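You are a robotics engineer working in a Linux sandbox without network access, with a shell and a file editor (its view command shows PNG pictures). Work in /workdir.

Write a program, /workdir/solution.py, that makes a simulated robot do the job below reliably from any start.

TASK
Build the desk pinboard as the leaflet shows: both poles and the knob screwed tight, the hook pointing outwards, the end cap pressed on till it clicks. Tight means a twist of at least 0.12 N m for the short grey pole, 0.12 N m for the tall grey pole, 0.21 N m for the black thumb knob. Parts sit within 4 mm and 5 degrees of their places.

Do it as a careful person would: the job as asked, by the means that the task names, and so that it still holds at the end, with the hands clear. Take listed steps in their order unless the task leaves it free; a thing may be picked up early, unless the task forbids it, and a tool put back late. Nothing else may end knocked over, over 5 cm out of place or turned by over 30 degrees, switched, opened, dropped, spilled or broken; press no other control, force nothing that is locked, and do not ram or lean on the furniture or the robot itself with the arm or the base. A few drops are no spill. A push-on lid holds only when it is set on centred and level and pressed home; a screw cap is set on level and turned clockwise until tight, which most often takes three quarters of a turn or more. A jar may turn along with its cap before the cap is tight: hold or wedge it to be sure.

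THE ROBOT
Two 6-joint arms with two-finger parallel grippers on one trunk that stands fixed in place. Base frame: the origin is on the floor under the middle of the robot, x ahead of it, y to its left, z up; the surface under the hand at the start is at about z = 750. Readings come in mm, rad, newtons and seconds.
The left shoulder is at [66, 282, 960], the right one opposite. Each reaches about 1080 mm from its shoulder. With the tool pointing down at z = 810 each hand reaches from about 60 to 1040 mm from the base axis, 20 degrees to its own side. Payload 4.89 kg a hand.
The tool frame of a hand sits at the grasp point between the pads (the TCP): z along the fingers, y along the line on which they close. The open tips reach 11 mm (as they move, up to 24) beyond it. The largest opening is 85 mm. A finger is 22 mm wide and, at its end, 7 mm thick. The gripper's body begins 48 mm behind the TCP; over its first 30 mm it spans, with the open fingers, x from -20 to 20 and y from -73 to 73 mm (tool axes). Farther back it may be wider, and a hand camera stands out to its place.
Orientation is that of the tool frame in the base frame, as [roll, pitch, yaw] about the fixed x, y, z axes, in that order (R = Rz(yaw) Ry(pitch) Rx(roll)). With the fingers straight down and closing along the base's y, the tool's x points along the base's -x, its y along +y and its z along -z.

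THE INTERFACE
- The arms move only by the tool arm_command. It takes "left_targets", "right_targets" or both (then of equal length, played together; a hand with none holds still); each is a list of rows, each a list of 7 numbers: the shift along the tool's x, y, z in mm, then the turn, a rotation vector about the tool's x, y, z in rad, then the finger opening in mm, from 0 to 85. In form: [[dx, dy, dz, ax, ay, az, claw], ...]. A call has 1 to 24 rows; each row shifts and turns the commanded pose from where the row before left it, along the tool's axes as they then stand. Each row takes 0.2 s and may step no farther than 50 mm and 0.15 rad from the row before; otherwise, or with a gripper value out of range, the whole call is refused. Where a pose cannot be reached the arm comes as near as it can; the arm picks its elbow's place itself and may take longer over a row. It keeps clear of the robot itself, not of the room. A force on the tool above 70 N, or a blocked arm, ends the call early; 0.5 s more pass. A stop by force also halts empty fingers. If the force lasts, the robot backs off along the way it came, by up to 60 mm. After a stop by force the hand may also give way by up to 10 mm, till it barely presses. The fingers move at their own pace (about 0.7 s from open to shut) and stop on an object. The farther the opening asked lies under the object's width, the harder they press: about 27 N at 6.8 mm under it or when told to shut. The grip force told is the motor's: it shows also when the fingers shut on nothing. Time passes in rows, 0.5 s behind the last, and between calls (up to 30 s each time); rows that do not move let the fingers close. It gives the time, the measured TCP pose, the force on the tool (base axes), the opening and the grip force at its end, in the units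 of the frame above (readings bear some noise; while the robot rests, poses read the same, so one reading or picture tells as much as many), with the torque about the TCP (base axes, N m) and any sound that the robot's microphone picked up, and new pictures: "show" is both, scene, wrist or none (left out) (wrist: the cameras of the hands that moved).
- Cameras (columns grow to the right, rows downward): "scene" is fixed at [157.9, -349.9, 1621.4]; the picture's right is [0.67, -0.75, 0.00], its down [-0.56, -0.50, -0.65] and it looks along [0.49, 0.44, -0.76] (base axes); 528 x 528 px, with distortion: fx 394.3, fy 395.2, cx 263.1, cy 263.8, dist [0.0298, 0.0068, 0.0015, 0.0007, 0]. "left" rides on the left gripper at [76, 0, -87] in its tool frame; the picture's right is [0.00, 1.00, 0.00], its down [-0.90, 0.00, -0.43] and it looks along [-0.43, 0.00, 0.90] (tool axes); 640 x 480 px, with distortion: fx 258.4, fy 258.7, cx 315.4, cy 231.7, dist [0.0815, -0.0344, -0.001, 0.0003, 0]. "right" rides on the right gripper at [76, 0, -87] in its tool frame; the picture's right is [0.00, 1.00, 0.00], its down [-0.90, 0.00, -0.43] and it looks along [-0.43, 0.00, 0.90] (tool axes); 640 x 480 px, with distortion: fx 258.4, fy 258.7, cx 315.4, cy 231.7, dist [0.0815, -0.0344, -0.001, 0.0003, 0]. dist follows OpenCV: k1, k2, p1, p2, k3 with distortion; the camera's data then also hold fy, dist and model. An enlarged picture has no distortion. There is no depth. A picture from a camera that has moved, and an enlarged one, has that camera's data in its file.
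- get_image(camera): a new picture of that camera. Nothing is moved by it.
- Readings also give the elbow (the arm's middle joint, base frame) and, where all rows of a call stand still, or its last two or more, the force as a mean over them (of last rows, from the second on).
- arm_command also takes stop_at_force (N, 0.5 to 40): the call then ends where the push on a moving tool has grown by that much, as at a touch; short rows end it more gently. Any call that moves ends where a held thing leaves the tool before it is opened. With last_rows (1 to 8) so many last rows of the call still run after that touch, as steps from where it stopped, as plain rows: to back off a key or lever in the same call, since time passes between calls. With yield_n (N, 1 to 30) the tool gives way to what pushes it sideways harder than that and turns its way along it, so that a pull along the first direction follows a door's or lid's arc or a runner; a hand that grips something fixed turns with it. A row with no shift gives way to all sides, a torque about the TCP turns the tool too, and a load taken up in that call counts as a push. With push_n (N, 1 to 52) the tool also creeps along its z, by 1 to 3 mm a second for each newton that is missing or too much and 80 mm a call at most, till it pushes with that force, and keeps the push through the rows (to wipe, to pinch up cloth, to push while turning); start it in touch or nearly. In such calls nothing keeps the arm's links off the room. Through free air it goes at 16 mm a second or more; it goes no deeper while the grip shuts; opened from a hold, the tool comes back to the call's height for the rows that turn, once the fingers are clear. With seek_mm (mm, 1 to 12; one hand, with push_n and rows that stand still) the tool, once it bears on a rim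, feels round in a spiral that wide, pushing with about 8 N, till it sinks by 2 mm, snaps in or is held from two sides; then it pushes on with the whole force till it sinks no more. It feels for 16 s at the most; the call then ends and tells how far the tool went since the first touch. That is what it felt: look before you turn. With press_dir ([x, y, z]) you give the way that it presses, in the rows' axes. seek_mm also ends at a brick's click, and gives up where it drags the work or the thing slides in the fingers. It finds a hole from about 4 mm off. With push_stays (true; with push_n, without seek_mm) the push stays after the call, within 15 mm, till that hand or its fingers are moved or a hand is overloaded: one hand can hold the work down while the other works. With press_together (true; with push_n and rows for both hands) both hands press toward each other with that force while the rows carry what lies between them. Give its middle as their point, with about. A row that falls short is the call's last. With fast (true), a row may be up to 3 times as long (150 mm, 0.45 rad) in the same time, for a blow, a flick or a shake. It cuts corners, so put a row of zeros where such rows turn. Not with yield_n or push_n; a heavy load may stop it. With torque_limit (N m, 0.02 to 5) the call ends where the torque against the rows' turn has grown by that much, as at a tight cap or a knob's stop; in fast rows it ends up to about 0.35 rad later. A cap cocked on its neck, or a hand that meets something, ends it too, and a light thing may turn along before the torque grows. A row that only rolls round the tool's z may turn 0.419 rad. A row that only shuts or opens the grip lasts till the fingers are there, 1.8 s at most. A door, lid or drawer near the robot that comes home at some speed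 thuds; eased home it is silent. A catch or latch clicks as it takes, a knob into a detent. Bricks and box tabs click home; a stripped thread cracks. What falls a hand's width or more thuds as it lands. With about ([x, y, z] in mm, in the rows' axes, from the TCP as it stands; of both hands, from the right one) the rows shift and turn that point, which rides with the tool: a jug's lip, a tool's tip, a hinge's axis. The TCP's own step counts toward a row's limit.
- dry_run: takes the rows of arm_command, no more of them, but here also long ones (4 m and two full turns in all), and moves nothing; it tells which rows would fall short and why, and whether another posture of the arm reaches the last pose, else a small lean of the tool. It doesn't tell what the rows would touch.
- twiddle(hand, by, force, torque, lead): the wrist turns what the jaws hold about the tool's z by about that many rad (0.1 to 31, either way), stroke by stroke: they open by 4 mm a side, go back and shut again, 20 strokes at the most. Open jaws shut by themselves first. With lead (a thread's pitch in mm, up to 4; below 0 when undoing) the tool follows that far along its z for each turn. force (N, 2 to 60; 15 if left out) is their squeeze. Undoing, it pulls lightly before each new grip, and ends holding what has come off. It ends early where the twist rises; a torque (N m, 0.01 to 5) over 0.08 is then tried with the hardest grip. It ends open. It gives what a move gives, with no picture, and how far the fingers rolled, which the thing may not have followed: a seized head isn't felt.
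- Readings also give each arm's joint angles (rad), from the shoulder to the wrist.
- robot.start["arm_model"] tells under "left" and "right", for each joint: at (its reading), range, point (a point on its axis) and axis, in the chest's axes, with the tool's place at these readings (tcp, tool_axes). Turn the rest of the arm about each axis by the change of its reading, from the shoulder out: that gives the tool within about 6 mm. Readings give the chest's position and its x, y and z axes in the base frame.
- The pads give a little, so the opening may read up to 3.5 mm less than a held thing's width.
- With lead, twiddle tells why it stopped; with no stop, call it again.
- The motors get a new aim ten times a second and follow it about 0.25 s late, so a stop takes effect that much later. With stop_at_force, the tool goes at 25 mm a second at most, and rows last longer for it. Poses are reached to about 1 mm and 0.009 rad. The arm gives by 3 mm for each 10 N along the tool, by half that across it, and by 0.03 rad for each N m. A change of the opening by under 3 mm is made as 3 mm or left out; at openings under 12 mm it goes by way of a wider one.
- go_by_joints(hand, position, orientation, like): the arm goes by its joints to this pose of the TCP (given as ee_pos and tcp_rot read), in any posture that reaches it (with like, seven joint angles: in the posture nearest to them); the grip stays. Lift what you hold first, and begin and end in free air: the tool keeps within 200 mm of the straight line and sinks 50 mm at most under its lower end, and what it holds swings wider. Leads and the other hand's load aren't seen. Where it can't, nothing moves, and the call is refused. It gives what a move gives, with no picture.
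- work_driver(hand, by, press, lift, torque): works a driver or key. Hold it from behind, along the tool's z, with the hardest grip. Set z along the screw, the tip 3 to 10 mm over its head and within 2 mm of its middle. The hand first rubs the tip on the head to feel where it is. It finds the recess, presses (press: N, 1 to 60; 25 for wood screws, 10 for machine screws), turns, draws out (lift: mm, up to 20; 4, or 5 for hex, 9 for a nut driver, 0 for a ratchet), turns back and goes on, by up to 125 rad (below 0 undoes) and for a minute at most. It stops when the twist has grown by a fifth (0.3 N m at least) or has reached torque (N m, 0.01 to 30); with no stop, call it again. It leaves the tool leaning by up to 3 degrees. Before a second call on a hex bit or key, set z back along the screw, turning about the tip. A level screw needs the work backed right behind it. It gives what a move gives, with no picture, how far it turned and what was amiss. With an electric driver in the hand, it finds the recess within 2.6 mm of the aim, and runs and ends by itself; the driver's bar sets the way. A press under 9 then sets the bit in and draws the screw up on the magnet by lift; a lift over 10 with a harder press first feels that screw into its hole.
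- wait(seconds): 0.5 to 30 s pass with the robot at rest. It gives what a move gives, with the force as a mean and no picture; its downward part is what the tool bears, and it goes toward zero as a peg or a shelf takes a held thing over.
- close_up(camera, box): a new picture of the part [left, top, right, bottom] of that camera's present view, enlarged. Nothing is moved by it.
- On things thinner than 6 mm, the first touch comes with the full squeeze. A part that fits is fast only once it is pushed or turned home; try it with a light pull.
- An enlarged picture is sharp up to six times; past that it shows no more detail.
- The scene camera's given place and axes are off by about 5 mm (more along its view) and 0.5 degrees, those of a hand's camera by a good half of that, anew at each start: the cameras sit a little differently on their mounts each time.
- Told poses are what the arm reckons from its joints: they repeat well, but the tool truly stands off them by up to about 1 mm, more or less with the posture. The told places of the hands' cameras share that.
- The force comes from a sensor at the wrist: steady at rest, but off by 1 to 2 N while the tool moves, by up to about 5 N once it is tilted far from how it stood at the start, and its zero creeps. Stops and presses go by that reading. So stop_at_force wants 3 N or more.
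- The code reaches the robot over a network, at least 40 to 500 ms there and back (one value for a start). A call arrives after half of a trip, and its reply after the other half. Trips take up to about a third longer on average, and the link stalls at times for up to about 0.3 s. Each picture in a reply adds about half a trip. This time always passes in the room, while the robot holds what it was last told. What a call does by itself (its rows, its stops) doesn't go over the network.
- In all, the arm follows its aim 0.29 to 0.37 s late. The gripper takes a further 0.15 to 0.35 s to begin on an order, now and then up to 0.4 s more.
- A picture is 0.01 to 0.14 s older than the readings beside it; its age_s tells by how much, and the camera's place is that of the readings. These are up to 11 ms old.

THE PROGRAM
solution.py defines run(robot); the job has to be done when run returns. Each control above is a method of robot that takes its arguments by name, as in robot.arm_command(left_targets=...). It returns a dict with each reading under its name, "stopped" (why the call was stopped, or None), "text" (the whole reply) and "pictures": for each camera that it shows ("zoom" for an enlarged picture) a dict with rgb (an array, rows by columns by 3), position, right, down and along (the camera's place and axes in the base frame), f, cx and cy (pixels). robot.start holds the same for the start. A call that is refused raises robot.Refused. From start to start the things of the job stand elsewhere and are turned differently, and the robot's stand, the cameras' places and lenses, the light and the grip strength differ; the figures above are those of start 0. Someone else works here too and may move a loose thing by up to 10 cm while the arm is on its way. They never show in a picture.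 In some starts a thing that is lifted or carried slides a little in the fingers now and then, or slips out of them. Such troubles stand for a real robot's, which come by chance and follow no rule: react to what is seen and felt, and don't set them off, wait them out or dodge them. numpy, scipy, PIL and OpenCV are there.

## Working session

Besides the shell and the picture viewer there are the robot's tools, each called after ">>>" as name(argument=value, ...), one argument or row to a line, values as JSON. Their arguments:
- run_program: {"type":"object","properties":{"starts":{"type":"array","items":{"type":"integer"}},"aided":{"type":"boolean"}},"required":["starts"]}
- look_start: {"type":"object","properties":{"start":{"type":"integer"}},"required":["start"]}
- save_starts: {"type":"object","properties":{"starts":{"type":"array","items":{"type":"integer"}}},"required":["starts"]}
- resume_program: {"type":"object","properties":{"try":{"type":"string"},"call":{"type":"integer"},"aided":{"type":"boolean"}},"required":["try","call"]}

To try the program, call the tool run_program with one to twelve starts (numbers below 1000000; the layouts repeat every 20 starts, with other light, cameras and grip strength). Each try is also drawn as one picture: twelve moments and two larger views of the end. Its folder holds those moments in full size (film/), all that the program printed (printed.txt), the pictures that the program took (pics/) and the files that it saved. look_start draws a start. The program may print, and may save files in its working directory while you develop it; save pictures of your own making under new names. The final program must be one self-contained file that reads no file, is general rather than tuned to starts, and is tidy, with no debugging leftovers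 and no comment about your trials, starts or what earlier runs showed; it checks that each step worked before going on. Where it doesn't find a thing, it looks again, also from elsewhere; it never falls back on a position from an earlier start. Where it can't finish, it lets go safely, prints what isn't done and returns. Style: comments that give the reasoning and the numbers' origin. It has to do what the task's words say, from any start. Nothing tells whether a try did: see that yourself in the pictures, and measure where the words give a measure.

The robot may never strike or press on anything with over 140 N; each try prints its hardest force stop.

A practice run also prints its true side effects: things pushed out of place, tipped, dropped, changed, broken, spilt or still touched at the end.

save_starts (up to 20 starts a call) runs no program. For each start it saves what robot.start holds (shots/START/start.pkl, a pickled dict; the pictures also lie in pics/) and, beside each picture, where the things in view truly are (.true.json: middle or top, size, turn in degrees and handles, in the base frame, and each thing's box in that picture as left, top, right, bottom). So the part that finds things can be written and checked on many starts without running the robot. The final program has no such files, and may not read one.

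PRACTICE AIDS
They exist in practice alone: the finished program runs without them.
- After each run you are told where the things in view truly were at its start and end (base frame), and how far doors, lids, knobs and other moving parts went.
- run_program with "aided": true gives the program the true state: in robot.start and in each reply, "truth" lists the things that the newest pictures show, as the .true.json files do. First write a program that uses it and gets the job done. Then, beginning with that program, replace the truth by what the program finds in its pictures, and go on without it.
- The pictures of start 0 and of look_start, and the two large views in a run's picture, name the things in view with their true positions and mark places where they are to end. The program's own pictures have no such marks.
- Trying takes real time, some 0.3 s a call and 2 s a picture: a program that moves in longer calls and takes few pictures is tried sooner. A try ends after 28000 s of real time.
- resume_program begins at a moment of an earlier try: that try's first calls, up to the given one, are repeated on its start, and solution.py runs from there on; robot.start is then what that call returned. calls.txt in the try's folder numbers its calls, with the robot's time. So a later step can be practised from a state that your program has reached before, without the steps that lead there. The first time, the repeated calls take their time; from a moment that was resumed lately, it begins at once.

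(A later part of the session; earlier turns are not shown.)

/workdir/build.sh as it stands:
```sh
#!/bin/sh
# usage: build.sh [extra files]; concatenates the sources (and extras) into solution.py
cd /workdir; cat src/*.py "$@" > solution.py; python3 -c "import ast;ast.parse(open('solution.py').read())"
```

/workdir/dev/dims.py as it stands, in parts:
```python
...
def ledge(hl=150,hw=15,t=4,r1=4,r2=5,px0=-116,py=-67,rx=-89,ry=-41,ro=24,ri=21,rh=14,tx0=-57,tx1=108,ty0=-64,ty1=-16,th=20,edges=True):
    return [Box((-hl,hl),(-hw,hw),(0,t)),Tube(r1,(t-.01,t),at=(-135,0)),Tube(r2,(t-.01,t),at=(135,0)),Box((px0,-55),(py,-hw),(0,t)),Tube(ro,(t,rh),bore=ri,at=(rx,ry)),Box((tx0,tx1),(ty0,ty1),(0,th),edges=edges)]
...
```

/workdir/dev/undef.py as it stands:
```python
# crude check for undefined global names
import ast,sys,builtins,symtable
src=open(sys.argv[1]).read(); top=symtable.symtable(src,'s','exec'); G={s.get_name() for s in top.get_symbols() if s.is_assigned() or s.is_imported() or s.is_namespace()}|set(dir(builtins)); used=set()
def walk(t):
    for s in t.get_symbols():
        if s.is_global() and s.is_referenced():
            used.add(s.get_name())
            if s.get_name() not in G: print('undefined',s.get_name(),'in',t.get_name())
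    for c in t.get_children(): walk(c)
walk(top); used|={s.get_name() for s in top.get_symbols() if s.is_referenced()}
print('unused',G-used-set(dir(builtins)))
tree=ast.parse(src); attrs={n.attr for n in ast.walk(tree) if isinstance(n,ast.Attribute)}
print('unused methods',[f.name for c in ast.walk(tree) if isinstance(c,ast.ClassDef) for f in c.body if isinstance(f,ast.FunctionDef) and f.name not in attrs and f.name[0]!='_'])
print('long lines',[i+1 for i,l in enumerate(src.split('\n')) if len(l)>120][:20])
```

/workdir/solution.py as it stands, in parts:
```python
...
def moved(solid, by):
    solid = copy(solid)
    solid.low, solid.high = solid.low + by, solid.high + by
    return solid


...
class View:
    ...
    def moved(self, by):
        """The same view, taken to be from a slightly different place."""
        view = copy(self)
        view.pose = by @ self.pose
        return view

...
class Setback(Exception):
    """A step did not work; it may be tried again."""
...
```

```bash
cd /workdir && sed -n 1,270p src/70_build.py
```

```text
# ======================================================================================
# The job
# ======================================================================================

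# The holes have 0.6 to 1 mm of play. Where three tries at the measured place fail, the
# next ones go round it.
PECKS = [(0, 0)] * 3 + [(radius * math.cos(2.4 * k), radius * math.sin(2.4 * k))
                        for k, radius in enumerate(np.linspace(0.6, 1.6, 5))]

ATTEMPTS = 6    # at each step
LEEWAY = 10.0   # when a part is put down, a leaning pad may reach the desk this much before it

# The fingers come down on a part with 11 mm to spare on each side; at a price, with less.
SPARE = ((0, 22), (3, 9))

Choice = namedtuple("Choice", "arm width opening grip pose goal")


class Job(Desk):
    def __init__(self, robot):
        super().__init__(robot)
        self.surveyor = Surveyor(self)
        self.taken_from = None    # where the part in hand lay
        self.keep_hold = False    # whether it stays in hand after a setback, for one more try

    # ---- taking a part ----

    def best_grip(self, part, goals, bodies):
        """The arm, the grip, the part's turn and the goal that suit both ends of its way."""
        choices, starts = {}, [part.pose @ spin for spin in part.spins]

        def cost(option):
            arm, width, opening, grip = option
            points = apply(grip, hand_balls(round(width) + 4)[0])
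            if min(solid.distance(points).min() for solid in part.solids) < 0.5:
                return math.inf
            put, end = handiest(arm, part, goals, grip, part.over, width + 12, bodies[arm])
            if end is None:
                return math.inf
            take, pose = handiest(arm, part, starts, grip, HOVER, opening, bodies[arm])
            if pose is not None and part.solids is PANEL and not part.fallen():
                put += min(Fork(self, arm, part, end).cost(grip), 5)
            choices[id(option)] = Choice(*option, pose, end)
            return take + put

        options = [(price + extra, (arm, width, min(width + spare, 85), grip))
                   for (price, width, grip), arm, (extra, spare) in product(part.grips(), self.arms, SPARE)]
        return choices.get(id(cheapest(options, cost)[1]))

    def choose(self, part, goals=None):
        """The best grip for which the ways to the part and on to one of the goals (its place on
        the board, if left out) are clear; None if none is."""
        goals = part.fitting(self.goal(part)) if goals is None else goals
        bodies = {arm: self.obstacles(arm, part) for arm in self.arms}
        for _ in range(6):
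            choice = self.best_grip(part, goals, bodies)
            if choice is None:
                return None
            arm, width, opening, grip, pose, end = choice
            first, last = raised(pose @ grip, HOVER), raised(end @ grip, part.over)
            load = apply(inverse(grip), skin(part.solids, 12))
            if not clear_way(arm, arm.home, backed(pose @ grip, HOVER), opening, bodies[arm]):
                arm.refused.append(first)
            elif not clear_way(arm, first, last, width, bodies[arm], load):
                arm.refused += [first, last]
            else:
                return choice
        return None

    def take(self, part, goals=None):
        """Grip a part so that it can be brought to one of the goals, and lift it."""
        for _ in range(4):
            choice = self.choose(part, goals)
            if choice is None:
                raise Setback(f"no grip on the {part.name} is in reach and clear of the room")
            arm, width, opening, grip, part.pose, _ = choice
            self.travel(arm, backed(part.pose @ grip, HOVER), opening)
            self.measure_loose(arm, part)
            if np.linalg.norm((part.pose - choice.pose)[:3] * [30, 30, 30, 1]) < 7:
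                break
        else:
            raise Setback(f"the {part.name} does not stay where it was seen")
        self.close_round(arm, part.pose @ grip, width, part)
        if part.solids is LEDGE:   # if it was moved since the last look, it may still lie between the fingers
            self.measure_loose(arm, part)
        # Closing has drawn the part to the middle between the pads.
        arm.part, arm.in_hand, arm.held = part, inverse(arm.pose) @ part.pose, arm.width
        arm.in_hand[1, 3] = inverse(grip)[1, 3]
        self.taken_from, self.keep_hold = part.pose, goals is None
        if part.astray or self.on_board(part):   # it may catch on something
            self.withdraw(arm)
        else:
            arm.lift(HOVER, 12)
        arm.check_hold()
        return arm

    def close_round(self, arm, pose, width, part):
        """Feel the way down to this pose and shut the fingers, which have to stop at this width."""
        opening = arm.opening
        arm.move(backed(pose, HOVER - 10))
        if arm.move(pose, 5, stop_at_force=6):
            if np.linalg.norm((arm.aim - pose)[:3, 3]) > 3:
                raise Setback(f"the fingers met something on their way to the {part.name}")
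            arm.move(backed(arm.aim, 1))
        arm.grip(0)
        if not (0.6 * width if part.solids is PANEL else width - 4) < arm.width < width + 4:   # felt gives
            arm.grip(opening)
            raise Setback(f"the fingers did not close on the {part.name}")

    def bring(self, arm, goals, height):
        """Carry the held part over the goal that suits the arm best, and return that goal."""
        part, grip = arm.part, inverse(arm.in_hand)
        _, goal = handiest(arm, part, goals, grip, height, arm.width + 12, self.obstacles(arm))
        if goal is None:
            raise Setback(f"the {part.name} cannot be brought there as it is held")
        self.travel(arm, raised(goal @ grip, height))
        return goal

    def let_go(self, arm):
        arm.check_hold()
        part, arm.part = arm.part, None
        part.pose = arm.pose @ arm.in_hand
        arm.grip(arm.width + (20 if part.solids is PANEL else 12))   # felt springs back

    def put_down(self, arm, spots):
        self.bring(arm, spots, HOVER)
        arm.feel_down(HOVER + LEEWAY + 3)
        self.let_go(arm)
        self.withdraw(arm)
        self.park(arm)

    def put_back(self):
        for arm in self.arms:
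            if arm.part:
                self.put_down(arm, [raised(self.taken_from, LEEWAY)])

    # ---- getting parts to where they can be gripped well ----

    def relocate(self, part, turns, helps):
        """Move a part to open ground, turned in one of these ways, if helps() would hold then;
        and look how it has come to rest. Returns whether it was moved."""
        here = part.pose
        for spots in self.surveyor.free_spots(part, turns):
            choice = self.choose(part, [raised(spot, LEEWAY) for spot in spots]) if spots else None
            if choice is None:
                continue
            part.pose = raised(choice.goal, -LEEWAY)
            helpful, part.pose = helps(), here
            if helpful:
                goals = part.fitting(choice.goal)
                self.put_down(self.take(part, goals), goals)
                if not self.surveyor.examine(part, [raised(part.pose, TABLE - part.lowest(part.pose))]):
                    raise Setback(f"the {part.name} is not where it was put down")
                return True
        return False

    def draw_out(self, part):
        """Draw a part that lies too close to something toward the open, under the fingertips.
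        A round one rolls, and would get out from under them if they went farther than 20 mm."""
        points = apply(part.pose, skin(part.solids, 8))
        brink = Box((0, self.top.low[0]), (-3000, 3000), (0, 3000))
        bodies = self.bodies(part) + self.walls[1:] + [(np.eye(4), [brink])]
        way = min((20 * turn(z=yaw)[:, 0] for yaw in ALL_ROUND),
                  key=lambda way: ((100 - gaps(points + way, np.zeros(len(points)), bodies, 100)) ** 4).sum())
        arm = self.fingertips_on(part, part.pose)
        arm.lift(-2)   # about 5 N
        arm.move(shifted(arm.aim, way), 2, stop_at_force=12)
        arm.lift(10, 5)
        self.clear_hands()
        if not self.surveyor.examine(part, [shifted(part.pose, share * way) for share in (0.6, 1.5)]):
            raise Setback(f"the {part.name} has rolled away")

    def stand_up(self, part):
        """Set a fallen part upright on open ground. A pole would not stand safely, so it goes
        to the board as it lies. Where the hand cannot lean far enough for that, the part is
        first laid with its top toward the robot."""
        is_pole, upright = part.solids in POLES, [turn(z=yaw) for yaw in ALL_ROUND[::2]]
        spins = ALL_ROUND[::2] if part.round else (-math.pi / 2, math.pi / 2)
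        lying = [turn(z=yaw) @ turn(y=-math.pi / 2) @ turn(z=spin) for yaw in (0, -0.7, 0.7) for spin in spins]

        def can_go_on():
            here = [frame((*part.pose[:2, 3], TABLE + LEEWAY), axes) for axes in upright]
            return self.choose(part, None if is_pole or not part.fallen() else here)

        for _ in range(6):
            if not part.fallen() or is_pole and can_go_on():
                return
            if not (self.choose(part, [raised(part.pose, LEEWAY)])
                    and any(self.relocate(part, turns, can_go_on) for turns in [upright, lying][is_pole:])):
                self.draw_out(part)
        raise Setback(f"the {part.name} cannot be stood up")

    def hemmed_in(self):
        """The parts that could not be fitted when their turn comes, with the earlier ones in the way."""
        poses, result = [part.pose for part in self.parts], []
        for part in self.to_do():
            if self.choose(part) is None:
                result.append(part)
            part.pose = self.goal(part)
        for part, pose in zip(self.parts, poses):
            part.pose = pose
        return result

    def make_room(self):
        """Move such parts to open ground while that can still be done."""
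        for part in self.to_do():
            self.stand_up(part)
        hemmed_in = self.hemmed_in()
        for part in hemmed_in:
            self.relocate(part, [pose[:3, :3] for pose in part.fitting(part.pose)],
                          lambda: set(self.hemmed_in()) <= set(hemmed_in) - {part})

    # ---- putting a part on ----

    def put_on(self, arm):
        """Bring the held part down on its place as far as it goes by itself, and let go."""
        part = arm.part
        goal = self.bring(arm, part.fitting(self.goal(part)), part.over)
        for peck in PECKS:
            witness = Witness(self, self.other(arm), part, part.rims(goal), arm.bodies(goal @ inverse(arm.in_hand), 10))
            self.line_up(arm, shifted(goal, (*peck, 0)), witness)
            arm.touching = True
            if part.solids is PANEL:
                return Fork(self, arm, part, goal).lower()
            free = arm.weigh()
            if self.pass_rim(arm, goal, free):
                return self.lower(arm, goal, free)
            witness.arm.refused += witness.lookouts   # the next try is watched from elsewhere
            arm.touching = False
            arm.lift(part.over - arm.height(goal), 5)
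            arm.check_hold()
        raise Setback(f"the {part.name} does not find its way over the rim")

    def line_up(self, arm, goal, witness):
        """Bring the held part's hole over its rim, and the part square to its place.

        The arm rounds its turns to 0.009 rad, which is 1.7 mm at the tall pole's foot. So
        the last correction is a mere shift, taken from pictures made after the last turn.
        """
        part = arm.part
        square = np.clip(1.5 / part.size.max(), 0.007, 0.02)
        for last in (False, False, False, True):
            # A part that slides does so down the pads, or turns between them.
            rounds = [[raised(arm.pose @ frame(axes=turn(y=swing)) @ arm.in_hand, -drop) for drop in (0, 14, 28)]
                      for swing in (0, -0.22, 0.22)]
            seen = witness.sight(rounds, (10, 4, 12, 0.02, 0.12, 0 if part.round else 0.03), arm.pose)
            arm.in_hand = inverse(arm.pose) @ seen
            askew = np.linalg.norm(rotvec(seen[:3, :3].T @ goal[:3, :3])[:3 - part.round])
            if askew < (0.06 if last else square) and arm.height(goal) > part.over - 5:
                break
            if last:
                raise Setback(f"the {part.name} does not stay put in the fingers")
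            sag = part.lowest(raised(goal, part.over)) - part.lowest(seen)
            if sag > 10:   # it may hang beside the rim, and must not be swung against it
                arm.lift(sag, 5)
            arm.move(raised(goal, part.over) @ inverse(arm.in_hand), 5)
            arm.check_hold()
        miss = apply(goal, part.gates[0].point) - apply(seen, part.gates[0].point)
        arm.move(frame(arm.pose[:3, 3] + miss * [1, 1, 0], arm.aim[:3, :3]), 5)
        arm.check_hold()

    def pass_rim(self, arm, goal, free):
        """Feel the way past the rim in small steps; False if the part lands on it."""
        height = arm.part.gates[0].height
        if arm.feel_down(arm.height(goal) - height):
            return False
        while arm.height(goal) > height - 4:
            arm.follow([raised(arm.aim, -1.5)])
```

```bash
cd /workdir && sed -n 271,520p src/70_build.py
```

```text
            force, torque = arm.weigh() - free
            if force[2] > 3 or np.linalg.norm(torque[:2]) > 0.25:
                return False
        return True

    def lower(self, arm, goal, free):
        """Go on down to the seat. Where the part rubs, give way: 0.15 mm to the newton."""
        axes, before = arm.aim[:3, :3], math.inf
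        while arm.feel_down(arm.height(goal) + 2) and arm.part.proud + 1.5 < arm.height(goal) < before - 0.7:
            arm.check_hold()
            before = arm.height(goal)
            arm.move(frame(arm.aim[:3, 3] + 2 * UP, axes))   # each stop leaves the hand a little turned
            arm.move(shifted(arm.aim, 0.15 * (arm.weigh() - free)[0] * [1, 1, 0]))
        self.let_go(arm)

    # ---- making it fast ----

    def clear_hands(self):
        for arm in self.arms:
            self.withdraw(arm)
        self.park_both()

    def come_over(self, part, poses, grips, opening):
        """Bring a hand over the part, for the handiest of these poses and grips; returns all three."""
        self.clear_hands()
        options = []
        for arm, (price, grip) in product(self.arms, grips):
            cost, pose = handiest(arm, part, poses, grip, HOVER, opening, self.obstacles(arm, part))
            if pose is not None:
                options.append((price + cost, arm, pose, grip))
        if not options:
            raise Setback(f"no hand gets down on the {part.name}")
        _, arm, pose, grip = min(options, key=lambda option: option[0])
        self.travel(arm, raised(pose @ grip, HOVER), opening)
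        return arm, pose, grip

    def regrip(self, part):
        """Grip a pole or the knob on its stud, along the stud's axis."""
        hold, poses = part.holds[0], part.fitting(raised(self.goal(part), part.proud / 2))
        arm, pose, grip = self.come_over(part, poses, [(0, grip_pose(hold, 0))], hold.width + 22)
        found = self.measure(arm, part, pose, (3, 3, 3, 0.05, 0.05, 0))
        if found.support < 0.45:
            raise Setback(f"the {part.name} is not on its stud")
        self.close_round(arm, shifted(pose, (found.pose - pose)[:3, 3]) @ grip, hold.width, part)
        return arm

    def screw(self, arm, part):
        """Turn the part till it takes half as much again as the task asks for, twice in a row."""
        tight = 0
        for _ in range(8):
            reply = self.robot.twiddle(hand=arm.hand, by=31, force=15, torque=1.5 * part.twist, lead=1)
            arm.read(reply)
            arm.aim, arm.opening = arm.pose, arm.width
            stopped = reply["stopped"] or ""
            tight = tight + 1 if "rose to the torque" in stopped or "turns too hard" in stopped else 0
            if tight == 2 or stopped and not tight:
                break
        arm.grip(part.holds[0].width + 14)
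        if tight < 2:
            raise Setback(f"the {part.name} does not come tight")

    def fingertips_on(self, part, pose):
        """Touch the middle of the top of a part, which has about this pose, with shut fingers."""
        points = apply(pose, skin(part.solids, 4))
        top = points[points[:, 2] > points[:, 2].max() - 2].mean(0)
        poses = [frame(top, turn(z=heading(pose) + yaw)) for yaw in ALL_ROUND[::3 if part.round else 9]]
        grips = [(2 * abs(lean) + off / 3, grip_pose(Hold(off, 0, 1, 0, 0), lean))
                 for lean, off in product(LEANS, (0, 6))]
        arm, _, _ = self.come_over(part, poses, grips, 0)
        arm.touching = True
        arm.lift(20 - HOVER)
        if not arm.feel_down(32 + part.proud, 2):
            raise Setback(f"the {part.name} is not felt at its place")
        return arm

    def click(self, part):
        """Press the cap harder and harder till it is heard to snap home."""
        arm = self.fingertips_on(part, raised(self.goal(part), part.proud / 2))
        for push in (20, 35, 50):
            arm.follow([arm.aim] * 10, push_n=push, press_dir=[*map(float, -arm.aim[2, :3])])
            if self.snapped():
                break
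        arm.lift(5 + 0.55 * push, 5)   # the push has taken the robot's aim 0.5 mm deeper for each newton
        arm.aim = arm.pose
        if not self.snapped():
            raise Setback("the end cap does not click")

    def snapped(self):
        return any(arm.snapped for arm in self.arms)

    def inspect(self, part):
        """Measure the part on the board. The task allows 4 mm and 5 degrees; what is screwed or
        pressed home has to be down to within 2.5 mm. A doubt is checked by the other camera."""
        goal = self.goal(part)
        for arm in sorted(self.arms, key=lambda arm: -arm.side * goal[1, 3]):
            self.clear_hands()
            part.pose = goal
            with suppress(Setback):
                witness = Witness(self, arm, part, part.rims(raised(goal, 5 - part.gates[0].height)))
                part.pose = witness.sight([[goal]], (4, 4, 15, 0.06, 0.06, 0 if part.round else 0.15))
                off = inverse(goal) @ part.pose
                # The hook droops by up to 7 degrees in its play, till the cap holds it down.
                turns = np.degrees(rotvec(off[:3, :3])) * [1, 0.5 if part.solids is HOOK else 1, 1]
                if (np.linalg.norm(off[:3, 3]) < 3.5 and off[2, 3] < (2.5 if part.proud else 3.5)
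                        and np.linalg.norm(turns) < 4.5):
                    return arm
        raise Setback(f"the {part.name} does not sit at its place")

    def fit_on(self, part):
        """Do what is left to do for this part."""
        arm = next((arm for arm in self.arms if arm.part), None)
        if arm is None and self.loose(part):
            for arm in self.arms:
                arm.snapped = False
            self.stand_up(part)
            arm = self.take(part)
        coaxial = False
        if arm:
            self.put_on(arm)
            off = arm.in_hand @ grip_pose(part.holds[0], 0)
            coaxial = off[2, 2] > 0.9997 and np.linalg.norm(arm.in_hand[:2, 3]) < 2 and abs(off[2, 3]) < 8
        if part.twist:
            self.screw(arm if coaxial else self.regrip(part), part)
        elif part.solids is CAP:
            self.click(part)
        elif part.solids is PANEL:   # friction may have kept it from sinking all the way
            self.fingertips_on(part, self.goal(part))
        witness = self.inspect(part)
        self.built.append(part)
        if part.twist:   # screwing may turn the whole board a little
            board = self.board()
            view = self.view(witness, apply(board.pose, board.hull.skin(40)))
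            found = self.fit(board.solids, board.pose, [view], [self.base] + self.built, (3, 3, 0, 0, 0, 0.01))
            if found.support > SEEN:
                self.move_board(found.pose)
        self.park(witness)

    def aim_hook(self, hook):
        """The hook can swing round its pole even under the cap, so it gets the last look. If it is
        off by half of what the task allows, the fingers close on its arm where that ought to be."""
        with suppress(Setback):
            self.inspect(hook)
            if abs(heading(inverse(self.goal(hook)) @ hook.pose)) < math.radians(2.5):
                return
        grips = [(abs(lean), grip_pose(Hold(-50, 0, 0, 12.6, side), lean))
                 for lean, side in product(LEANS, (0, math.pi))]
        arm, pose, grip = self.come_over(hook, [self.goal(hook)], grips, 70)
        self.close_round(arm, pose @ grip, 12.6, hook)
        arm.grip(40)
        self.inspect(hook)

    def loose(self, part):
        """Whether the part has to be taken: it is not on the board, or hangs too high to be made fast."""
        if not self.on_board(part):
            return True
        height = (part.pose - self.goal(part))[2, 3]
        return height > part.proud + 3 and part.solids is not PANEL or not part.round and abs(
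            math.sin(heading(part.pose) - heading(self.base.pose))) > 0.07

    # ---- when a step fails ----

    def recover(self):
        """Bring both hands out and home, and find out how things stand now."""
        for arm in self.arms:
            arm.weigh()
            arm.aim = arm.pose
            if arm.part and abs(arm.width - arm.held) > 2:
                self.find_in_hand(arm)
            elif not arm.part and arm.width > arm.opening + 1:
                arm.grip(arm.width + 12)
            self.withdraw(arm)
        if not self.surveyor.calibrated:
            return
        if not self.keep_hold:
            self.put_back()
        self.keep_hold = False
        at_rest = [part for part in self.to_do() if part not in [arm.part for arm in self.arms]]
        for part in at_rest:   # one that was let go on the board may hang anyhow, or have dropped off
            part.astray |= part.pose is not None and self.on_board(part)
        self.surveyor.survey([self.base] + [part for part in at_rest if part.astray or part is self.to_do()[0]])

    def find_in_hand(self, arm):
        """The fingers have closed further: the part is gone, or they have caught it higher up."""
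        part = arm.part
        part.astray = True
        if arm.width > 3:
            pose = arm.pose @ arm.in_hand
            view = self.view(arm, apply(raised(pose, -20), part.hull.skin(40)))
            found = max((self.fit(part.solids, raised(pose, -drop), [view], [part], (6, 3, 6, 0.05, 0.15, 0),
                                  about=arm.pose) for drop in range(0, 51, 10)), key=lambda found: found.support)
            if found.support > 0.45:
                arm.in_hand, arm.held = inverse(arm.pose) @ found.pose, arm.width
                return
            arm.feel_down(arm.aim[2, 3] - TABLE - 30)
            arm.grip(arm.width + 12)
        arm.part = part.pose = None

    def persist(self, step, *arguments):
        """Try a step till it works, with a look at how things stand after each setback."""
        for attempt in range(ATTEMPTS):
            try:
                if attempt:
                    self.recover()
                return step(*arguments)
            except (Setback, self.robot.Refused) as trouble:
                print(f"Setback: {trouble}")
                if attempt == ATTEMPTS - 1:
                    raise

    def prepare(self):
        if self.top is None:
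            self.surveyor.find_desk()
        if not self.surveyor.calibrated:
            self.surveyor.calibrate()
        self.surveyor.survey([self.base] + self.parts)

    def build(self):
        self.persist(self.prepare)
        for part in self.parts:
            if part.solids in (LEDGE, PANEL):
                self.persist(self.make_room)
            self.persist(self.fit_on, part)
        self.persist(self.aim_hook, next(part for part in self.parts if part.solids is HOOK))

    def finish(self):
        """Put back what a hand still holds, and take both hands clear."""
        for arm in self.arms:
            with suppress(Setback, self.robot.Refused):
                self.withdraw(arm)
                self.put_back()
            with suppress(Setback, self.robot.Refused):
                if arm.part:
                    arm.feel_down(arm.aim[2, 3] - TABLE)
                    self.let_go(arm)
                    self.withdraw(arm)
                self.park(arm)


def run(robot):
    job = Job(robot)
    try:
        job.build()
        print("The pinboard is built.")
    except (Setback, robot.Refused) as trouble:
        missing = ", ".join(part.name for part in job.to_do()) or "the hook's aim"
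        print(f"Giving up, as {trouble}. Not done: {missing}.")
    finally:
        job.finish()
```

```bash
cd /workdir && cat > src/00_head.py <<'EOF'
"""Builds the desk pinboard, with both arms of the robot, on its base where that stands.

The leaflet's order: the ledge on to the base's studs; the short and the tall pole, screwed
tight; the panel over both poles; the spacer on the tall pole and the hook, pointing
outwards, on the short one; the end cap, pressed till it clicks; the shelf; the knob,
screwed tight; the cup into the ledge's ring.

1. The hands' cameras find the desk and its walls, and are calibrated on the ledge.
2. They fly over the desk. Colours propose where each thing is, and a fit of its edges decides.
3. For each part an arm and a grip are chosen that keep the whole arm clear of the room.
   The part is looked at once more just before it is gripped, since it may have been moved.
4. The holes have under 1 mm of play, which is less than the arms' own error. So the other
   hand's camera measures the held part against its stud or pole, and it is felt down from there.
5. Poles and knob are turned till the twist rises, and the cap is pressed till it is heard.
   Each part is measured on the board before the next one is taken.

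A step that fails raises a Setback. The robot then looks how things stand, picks up what
has fallen, and tries the step again.
"""
EOF
./build.sh && python dev/undef.py solution.py; grep -n -i -E "trial|start [0-9]|run [0-9]|debug|todo|open\(|pickle|truth" solution.py; wc solution.py; head -30 solution.py; cp solution.py /tmp/plain_047.py; rm -rf /tmp/src_047; cp -r src /tmp/src_047; df -h /workdir | tail -1; du -sh runs
```

```text
unused {'run'}
unused methods []
long lines []
697:    trials = np.vstack([values, random.uniform(-1, 1, (3000, size)), random.normal(0, 0.25, (1000, size))])
701:            index = np.rint((trials @ slopes.T - offsets[0]) * 2).astype(int)
703:        best = trials[np.argsort(-score * (1 - 0.03 * (trials ** 2).mean(1)))[:50]]
704:        trials = np.vstack([best, (best + random.normal(0, scatter, (25, 50, size))).reshape(-1, size)])
1187:        trials = np.array([pose] + [about @ twist(step) @ inverse(about) @ pose
1189:        pose = trials[score(trials).argmax()]
  2445  15251 121415 solution.py
"""Builds the desk pinboard, with both arms of the robot, on its base where that stands.

The leaflet's order: the ledge on to the base's studs; the short and the tall pole, screwed
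tight; the panel over both poles; the spacer on the tall pole and the hook, pointing
outwards, on the short one; the end cap, pressed till it clicks; the shelf; the knob,
screwed tight; the cup into the ledge's ring.

1. The hands' cameras find the desk and its walls, and are calibrated on the ledge.
2. They fly over the desk. Colours propose where each thing is, and a fit of its edges decides.
3. For each part an arm and a grip are chosen that keep the whole arm clear of the room.
   The part is looked at once more just before it is gripped, since it may have been moved.
4. The holes have under 1 mm of play, which is less than the arms' own error. So the other
   hand's camera measures the held part against its stud or pole, and it is felt down from there.
5. Poles and knob are turned till the twist rises, and the cap is pressed till it is heard.
   Each part is measured on the board before the next one is taken.

A step that fails raises a Setback. The robot then looks how things stand, picks up what
has fallen, and tries the step again.
"""
import math
from collections import namedtuple
from contextlib import suppress
from copy import copy
from functools import lru_cache, partial
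from itertools import combinations, islice, product

import cv2
import numpy as np
from scipy.ndimage import uniform_filter
from scipy.spatial.distance import cdist
/dev/vda        252G   11G   71G  13% /
8.7G	runs
```

```bash
cd /workdir && sed -i 's/\btrials\b/guesses/g' src/30_fit.py src/45_scan.py && ./build.sh && python dev/undef.py solution.py; grep -n "guesses" src/30_fit.py src/45_scan.py; cp solution.py /tmp/plain_047.py; rm -rf /tmp/src_047; cp -r src /tmp/src_047
```

```text
unused {'run'}
unused methods []
long lines []
src/30_fit.py:183:    guesses = np.vstack([values, random.uniform(-1, 1, (3000, size)), random.normal(0, 0.25, (1000, size))])
src/30_fit.py:187:            index = np.rint((guesses @ slopes.T - offsets[0]) * 2).astype(int)
src/30_fit.py:189:        best = guesses[np.argsort(-score * (1 - 0.03 * (guesses ** 2).mean(1)))[:50]]
src/30_fit.py:190:        guesses = np.vstack([best, (best + random.normal(0, scatter, (25, 50, size))).reshape(-1, size)])
src/45_scan.py:214:        guesses = np.array([pose] + [about @ twist(step) @ inverse(about) @ pose
src/45_scan.py:216:        pose = guesses[score(guesses).argmax()]
```

>>> run_program(
  starts=[208,209,214,215,217,219],
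)

```text
start 208: the program ran to its end; ended at 1905 s after 587 calls; force stops 0; side effects: none; picture: runs/047_start208/film.png
truly, at the start (base frame, mm): pinboard base middle [645.0, 57.0, 765.0], turned 102.0 degrees; pen ledge middle [482.0, 99.0, 760.0], turned -88.0 degrees; pink felt panel middle [707.0, 412.0, 816.0], turned -80.0 degrees; headset hook middle [499.0, 496.0, 761.0], turned -21.0 degrees; purple spacer middle [480.0, -167.0, 772.0], turned 9.0 degrees; small maple shelf middle [513.0, 389.0, 761.0], turned 92.0 degrees; teal pen cup middle [588.0, 563.0, 781.0], turned 67.0 degrees; short grey pole middle [550.0, -203.0, 828.0], turned -90.0 degrees; tall grey pole middle [550.0, -267.0, 857.0], turned -90.0 degrees; cream end cap middle [490.0, -105.0, 760.0], turned 178.0 degrees; black thumb knob middle [596.0, -345.0, 760.0], turned 98.0 degrees; panel rest middle [707.0, 412.0, 764.0], turned -80.0 degrees; yellow card pack middle [650.0, -435.0, 760.0], turned -6.0 degrees; pole block middle [550.0, -235.0, 768.0], turned -90.0 degrees; board wiper middle [510.0, -435.0, 760.0], turned 4.0 degrees; pinboard leaflet middle [809.0, -10.0, 895.0], turned -90.0 degrees
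truly, at the end (base frame, mm): pinboard base middle [645.0, 57.0, 765.0], turned 102.0 degrees; pen ledge middle [647.0, 57.0, 774.0], turned 103.0 degrees; pink felt panel middle [622.0, 51.0, 828.0], turned 102.0 degrees; headset hook middle [657.0, -103.0, 898.0], turned 102.0 degrees; purple spacer middle [594.0, 184.0, 910.0], turned 29.0 degrees; small maple shelf middle [594.0, 184.0, 944.0], turned 62.0 degrees; teal pen cup middle [681.0, -25.0, 799.0], turned 171.0 degrees; short grey pole middle [651.0, -80.0, 840.0], turned -125.0 degrees; tall grey pole middle [593.0, 183.0, 869.0], turned -61.0 degrees; cream end cap middle [651.0, -80.0, 914.0], turned -171.0 degrees; black thumb knob middle [593.0, 184.0, 966.0], turned 125.0 degrees
truly, parts that move: brown kit box lid flap turns from 90 (shut) to 0 (open) degrees: 0 at the start, 0 to 0 on the way, 0 at the end; brown kit box lid turns from 90 (shut) to 0 (open) degrees: 0 at the start, 0 to 0 on the way, 0 at the end
The pinboard is built.

start 209: the program ran to its end; ended at 1851 s after 609 calls; force stops 0; side effects: none; picture: runs/047_start209/film.png
truly, at the start (base frame, mm): pinboard base middle [659.0, 45.0, 765.0], turned -89.0 degrees; pen ledge middle [517.0, 31.0, 760.0], turned -90.0 degrees; pink felt panel middle [817.0, 330.0, 816.0], turned -99.0 degrees; headset hook middle [713.0, 322.0, 761.0], turned -106.0 degrees; purple spacer middle [688.0, -183.0, 772.0], turned 112.0 degrees; small maple shelf middle [556.0, 386.0, 761.0], turned 83.0 degrees; teal pen cup middle [628.0, 499.0, 781.0], turned 46.0 degrees; short grey pole middle [701.0, -290.0, 828.0], turned -93.0 degrees; tall grey pole middle [698.0, -354.0, 857.0], turned -93.0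 degrees; cream end cap middle [488.0, -193.0, 760.0], turned 104.0 degrees; black thumb knob middle [501.0, -397.0, 760.0], turned 160.0 degrees; pinboard leaflet middle [843.0, -152.0, 895.0], turned -91.0 degrees; pole block middle [700.0, -322.0, 768.0], turned -93.0 degrees; yellow card pack middle [700.0, -485.0, 760.0], turned -6.0 degrees; panel rest middle [817.0, 330.0, 764.0], turned -99.0 degrees; board wiper middle [560.0, -485.0, 760.0], turned 4.0 degrees
truly, at the end (base frame, mm): pinboard base middle [658.0, 45.0, 765.0], turned -88.0 degrees; pen ledge middle [656.0, 46.0, 774.0], turned -89.0 degrees; pink felt panel middle [682.0, 45.0, 828.0], turned 91.0 degrees; headset hook middle [676.0, 204.0, 898.0], turned -87.0 degrees; purple spacer middle [685.0, -90.0, 910.0], turned 118.0 degrees; small maple shelf middle [686.0, -90.0, 944.0], turned 38.0 degrees; teal pen cup middle [639.0, 134.0, 799.0], turned -19.0 degrees; short grey pole middle [678.0, 181.0, 840.0], turned -106.0 degrees; tall grey pole middle [685.0, -89.0, 869.0], turned -84.0 degrees; cream end cap middle [678.0, 181.0, 914.0], turned 137.0 degrees; black thumb knob middle [685.0, -89.0, 966.0], turned 167.0 degrees
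truly, parts that move: brown kit box lid turns from 90 (shut) to 0 (open) degrees: 0 at the start, 0 to 0 on the way, 0 at the end; brown kit box lid flap turns from 90 (shut) to 0 (open) degrees: 0 at the start, 0 to 0 on the way, 0 at the end; brown kit box left lid wing turns from 90 (shut) to 0 (open) degrees: 0 at the start, 0 to 0 on the way, 0 at the end
The pinboard is built.

start 214: the program ran to its end; ended at 1952 s after 838 calls; force stops 0; side effects: none; picture: runs/047_start214/film.png
truly, at the start (base frame, mm): pinboard base middle [650.0, 14.0, 765.0], turned -95.0 degrees; pen ledge middle [516.0, 41.0, 760.0], turned -95.0 degrees; pink felt panel middle [810.0, 328.0, 816.0], turned -85.0 degrees; headset hook middle [673.0, 331.0, 761.0], turned 68.0 degrees; purple spacer middle [478.0, -261.0, 772.0], turned -15.0 degrees; small maple shelf middle [540.0, 376.0, 761.0], turned 8.0 degrees; teal pen cup middle [571.0, 483.0, 781.0], turned 4.0 degrees; short grey pole middle [632.0, -249.0, 828.0], turned -76.0 degrees; tall grey pole middle [648.0, -311.0, 857.0], turned -76.0 degrees; cream end cap middle [661.0, -391.0, 760.0], turned -147.0 degrees; black thumb knob middle [530.0, -173.0, 760.0], turned 81.0 degrees; panel rest middle [810.0, 328.0, 764.0], turned -85.0 degrees; pole block middle [640.0, -280.0, 768.0], turned -76.0 degrees; pinboard leaflet middle [838.0, -79.0, 895.0], turned -92.0 degrees
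truly, at the end (base frame, mm): pinboard base middle [650.0, 14.0, 765.0], turned -95.0 degrees; pen ledge middle [648.0, 14.0, 774.0], turned -95.0 degrees; pink felt panel middle [673.0, 12.0, 828.0], turned -95.0 degrees; headset hook middle [687.0, 170.0, 898.0], turned -96.0 degrees; purple spacer middle [663.0, -122.0, 910.0], turned -3.0 degrees; small maple shelf middle [662.0, -122.0, 944.0], turned -39.0 degrees; teal pen cup middle [641.0, 103.0, 799.0], turned -47.0 degrees; short grey pole middle [684.0, 146.0, 840.0], turned -6.0 degrees; tall grey pole middle [662.0, -123.0, 869.0], turned -72.0 degrees; cream end cap middle [684.0, 146.0, 914.0], turned -85.0 degrees; black thumb knob middle [662.0, -123.0, 966.0], turned 58.0 degrees
truly, parts that move: brown kit box lid flap turns from 90 (shut) to 0 (open) degrees: 0 at the start, 0 to 0 on the way, 0 at the end; brown kit box lid turns from 90 (shut) to 0 (open) degrees: 0 at the start, 0 to 0 on the way, 0 at the end
Setback: the base is not where it was
The pinboard is built.

start 215: the program ran to its end; ended at 1787 s after 653 calls; force stops 0; side effects: none; picture: runs/047_start215/film.png
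truly, at the start (base frame, mm): pinboard base middle [722.0, 104.0, 765.0], turned -82.0 degrees; pen ledge middle [583.0, 110.0, 760.0], turned -91.0 degrees; pink felt panel middle [807.0, 445.0, 816.0], turned -90.0 degrees; headset hook middle [709.0, 393.0, 761.0], turned 175.0 degrees; purple spacer middle [585.0, -264.0, 772.0], turned 86.0 degrees; small maple shelf middle [592.0, 363.0, 761.0], turned -92.0 degrees; teal pen cup middle [893.0, 414.0, 781.0], turned -43.0 degrees; short grey pole middle [737.0, -122.0, 828.0], turned -104.0 degrees; tall grey pole middle [721.0, -184.0, 857.0], turned -104.0 degrees; cream end cap middle [639.0, -303.0, 760.0], turned -31.0 degrees; black thumb knob middle [608.0, -214.0, 760.0], turned -19.0 degrees; pole block middle [729.0, -153.0, 768.0], turned -104.0 degrees; board wiper middle [610.0, -385.0, 760.0], turned 4.0 degrees; pinboard leaflet middle [897.0, -45.0, 895.0], turned -94.0 degrees; yellow card pack middle [750.0, -385.0, 760.0], turned -6.0 degrees
truly, at the end (base frame, mm): pinboard base middle [722.0, 104.0, 765.0], turned -82.0 degrees; pen ledge middle [718.0, 103.0, 774.0], turned -82.0 degrees; pink felt panel middle [744.0, 107.0, 828.0], turned 98.0 degrees; headset hook middle [722.0, 264.0, 898.0], turned -82.0 degrees; purple spacer middle [764.0, -27.0, 910.0], turned 114.0 degrees; small maple shelf middle [764.0, -26.0, 944.0], turned -119.0 degrees; teal pen cup middle [692.0, 189.0, 799.0], turned -38.0 degrees; short grey pole middle [726.0, 241.0, 840.0], turned -55.0 degrees; tall grey pole middle [763.0, -27.0, 869.0], turned -104.0 degrees; cream end cap middle [726.0, 241.0, 914.0], turned 4.0 degrees; black thumb knob middle [763.0, -27.0, 966.0], turned -31.0 degrees
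truly, parts that move: brown kit box lid turns from 90 (shut) to 0 (open) degrees: 0 at the start, 0 to 0 on the way, 0 at the end; brown kit box lid flap turns from 90 (shut) to 0 (open) degrees: 0 at the start, 0 to 0 on the way, 0 at the end; brown kit box left lid wing turns from 90 (shut) to 0 (open) degrees: 0 at the start, 0 to 0 on the way, 0 at the end
Setback: the ledge has slipped out of its grip
The pinboard is built.

start 217: the program ran to its end; ended at 1570 s after 624 calls; force stops 0; side effects: none; picture: runs/047_start217/film.png
truly, at the start (base frame, mm): pinboard base middle [684.0, 8.0, 765.0], turned -91.0 degrees; pen ledge middle [546.0, 84.0, 760.0], turned 92.0 degrees; pink felt panel middle [761.0, 357.0, 816.0], turned -93.0 degrees; headset hook middle [848.0, 177.0, 761.0], turned -155.0 degrees; purple spacer middle [536.0, -200.0, 772.0], turned 167.0 degrees; small maple shelf middle [619.0, 322.0, 761.0], turned 10.0 degrees; teal pen cup middle [551.0, 432.0, 781.0], turned -15.0 degrees; short grey pole middle [704.0, -281.0, 828.0], turned -74.0 degrees; tall grey pole middle [722.0, -342.0, 857.0], turned -74.0 degrees; cream end cap middle [576.0, -112.0, 760.0], turned 107.0 degrees; black thumb knob middle [513.0, -317.0, 760.0], turned -147.0 degrees; pole block middle [713.0, -311.0, 768.0], turned -74.0 degrees; panel rest middle [761.0, 357.0, 764.0], turned -93.0 degrees; pinboard leaflet middle [855.0, -88.0, 895.0], turned -92.0 degrees; board wiper middle [560.0, -485.0, 760.0], turned 4.0 degrees; yellow card pack middle [700.0, -485.0, 760.0], turned -6.0 degrees
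truly, at the end (base frame, mm): pinboard base middle [685.0, 8.0, 765.0], turned -91.0 degrees; pen ledge middle [682.0, 7.0, 774.0], turned -91.0 degrees; pink felt panel middle [708.0, 7.0, 828.0], turned 89.0 degrees; headset hook middle [711.0, 166.0, 898.0], turned -90.0 degrees; purple spacer middle [705.0, -128.0, 910.0], turned 122.0 degrees; small maple shelf middle [705.0, -128.0, 944.0], turned -20.0 degrees; teal pen cup middle [669.0, 95.0, 799.0], turned -56.0 degrees; short grey pole middle [710.0, 142.0, 840.0], turned -21.0 degrees; tall grey pole middle [705.0, -128.0, 869.0], turned -69.0 degrees; cream end cap middle [710.0, 142.0, 914.0], turned 121.0 degrees; black thumb knob middle [705.0, -128.0, 966.0], turned -160.0 degrees
truly, parts that move: brown kit box lid flap turns from 90 (shut) to 0 (open) degrees: 0 at the start, 0 to 0 on the way, 0 at the end; brown kit box left lid wing turns from 90 (shut) to 0 (open) degrees: 0 at the start, 0 to 0 on the way, 0 at the end
The pinboard is built.

start 219: the program ran to its end; ended at 1688 s after 642 calls; force stops 0; side effects: none; picture: runs/047_start219/film.png
truly, at the start (base frame, mm): pinboard base middle [602.0, 146.0, 765.0], turned -89.0 degrees; pen ledge middle [489.0, 150.0, 760.0], turned -90.0 degrees; pink felt panel middle [647.0, 487.0, 816.0], turned -72.0 degrees; headset hook middle [776.0, 480.0, 761.0], turned 84.0 degrees; purple spacer middle [695.0, 28.0, 772.0], turned 7.0 degrees; small maple shelf middle [510.0, 390.0, 761.0], turned -92.0 degrees; teal pen cup middle [506.0, 617.0, 781.0], turned 165.0 degrees; short grey pole middle [665.0, -117.0, 828.0], turned -73.0 degrees; tall grey pole middle [684.0, -178.0, 857.0], turned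 -73.0 degrees; cream end cap middle [534.0, -60.0, 760.0], turned 23.0 degrees; black thumb knob middle [537.0, -156.0, 760.0], turned -22.0 degrees; pinboard leaflet middle [809.0, 40.0, 895.0], turned -90.0 degrees; pole block middle [675.0, -148.0, 768.0], turned -73.0 degrees; panel rest middle [647.0, 487.0, 764.0], turned -72.0 degrees
truly, at the end (base frame, mm): pinboard base middle [601.0, 146.0, 765.0], turned -89.0 degrees; pen ledge middle [598.0, 146.0, 774.0], turned -89.0 degrees; pink felt panel middle [625.0, 146.0, 828.0], turned 91.0 degrees; headset hook middle [620.0, 305.0, 898.0], turned -88.0 degrees; purple spacer middle [628.0, 11.0, 910.0], turned -26.0 degrees; small maple shelf middle [628.0, 11.0, 944.0], turned -139.0 degrees; teal pen cup middle [581.0, 234.0, 799.0], turned 129.0 degrees; short grey pole middle [621.0, 282.0, 840.0], turned -46.0 degrees; tall grey pole middle [628.0, 12.0, 869.0], turned -61.0 degrees; cream end cap middle [621.0, 282.0, 914.0], turned 54.0 degrees; black thumb knob middle [628.0, 12.0, 966.0], turned -35.0 degrees
truly, parts that move: brown kit box lid turns from 90 (shut) to 0 (open) degrees: 0 at the start, 0 to 0 on the way, 0 at the end; brown kit box lid flap turns from 90 (shut) to 0 (open) degrees: 0 at the start, 0 to 0 on the way, 0 at the end
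Setback: the shelf is no longer where it was
The pinboard is built.
```

```bash
cd /workdir && cmp solution.py /tmp/plain_047.py && echo same; ls runs/047_start214 runs/047_start214/film; cat runs/047_start214/printed.txt; ls runs/047_start214/pics | wc -l; head -5 runs/047_start214/calls.txt
```

```text
same
runs/047_start214:
calls.txt
film
film.png
pics
printed.txt
solution.py

runs/047_start214/film:
00_0s.png
01_41s.png
02_93s.png
03_163s.png
04_260s.png
05_383s.png
06_588s.png
07_916s.png
08_1142s.png
09_1338s.png
10_1706s.png
11_1952s.png
Setback: the base is not where it was
The pinboard is built.
670
1 1.9 s arm_command
2 3.5 s arm_command
3 5.1 s arm_command
4 6.4 s arm_command
5 6.5 s close_up
```

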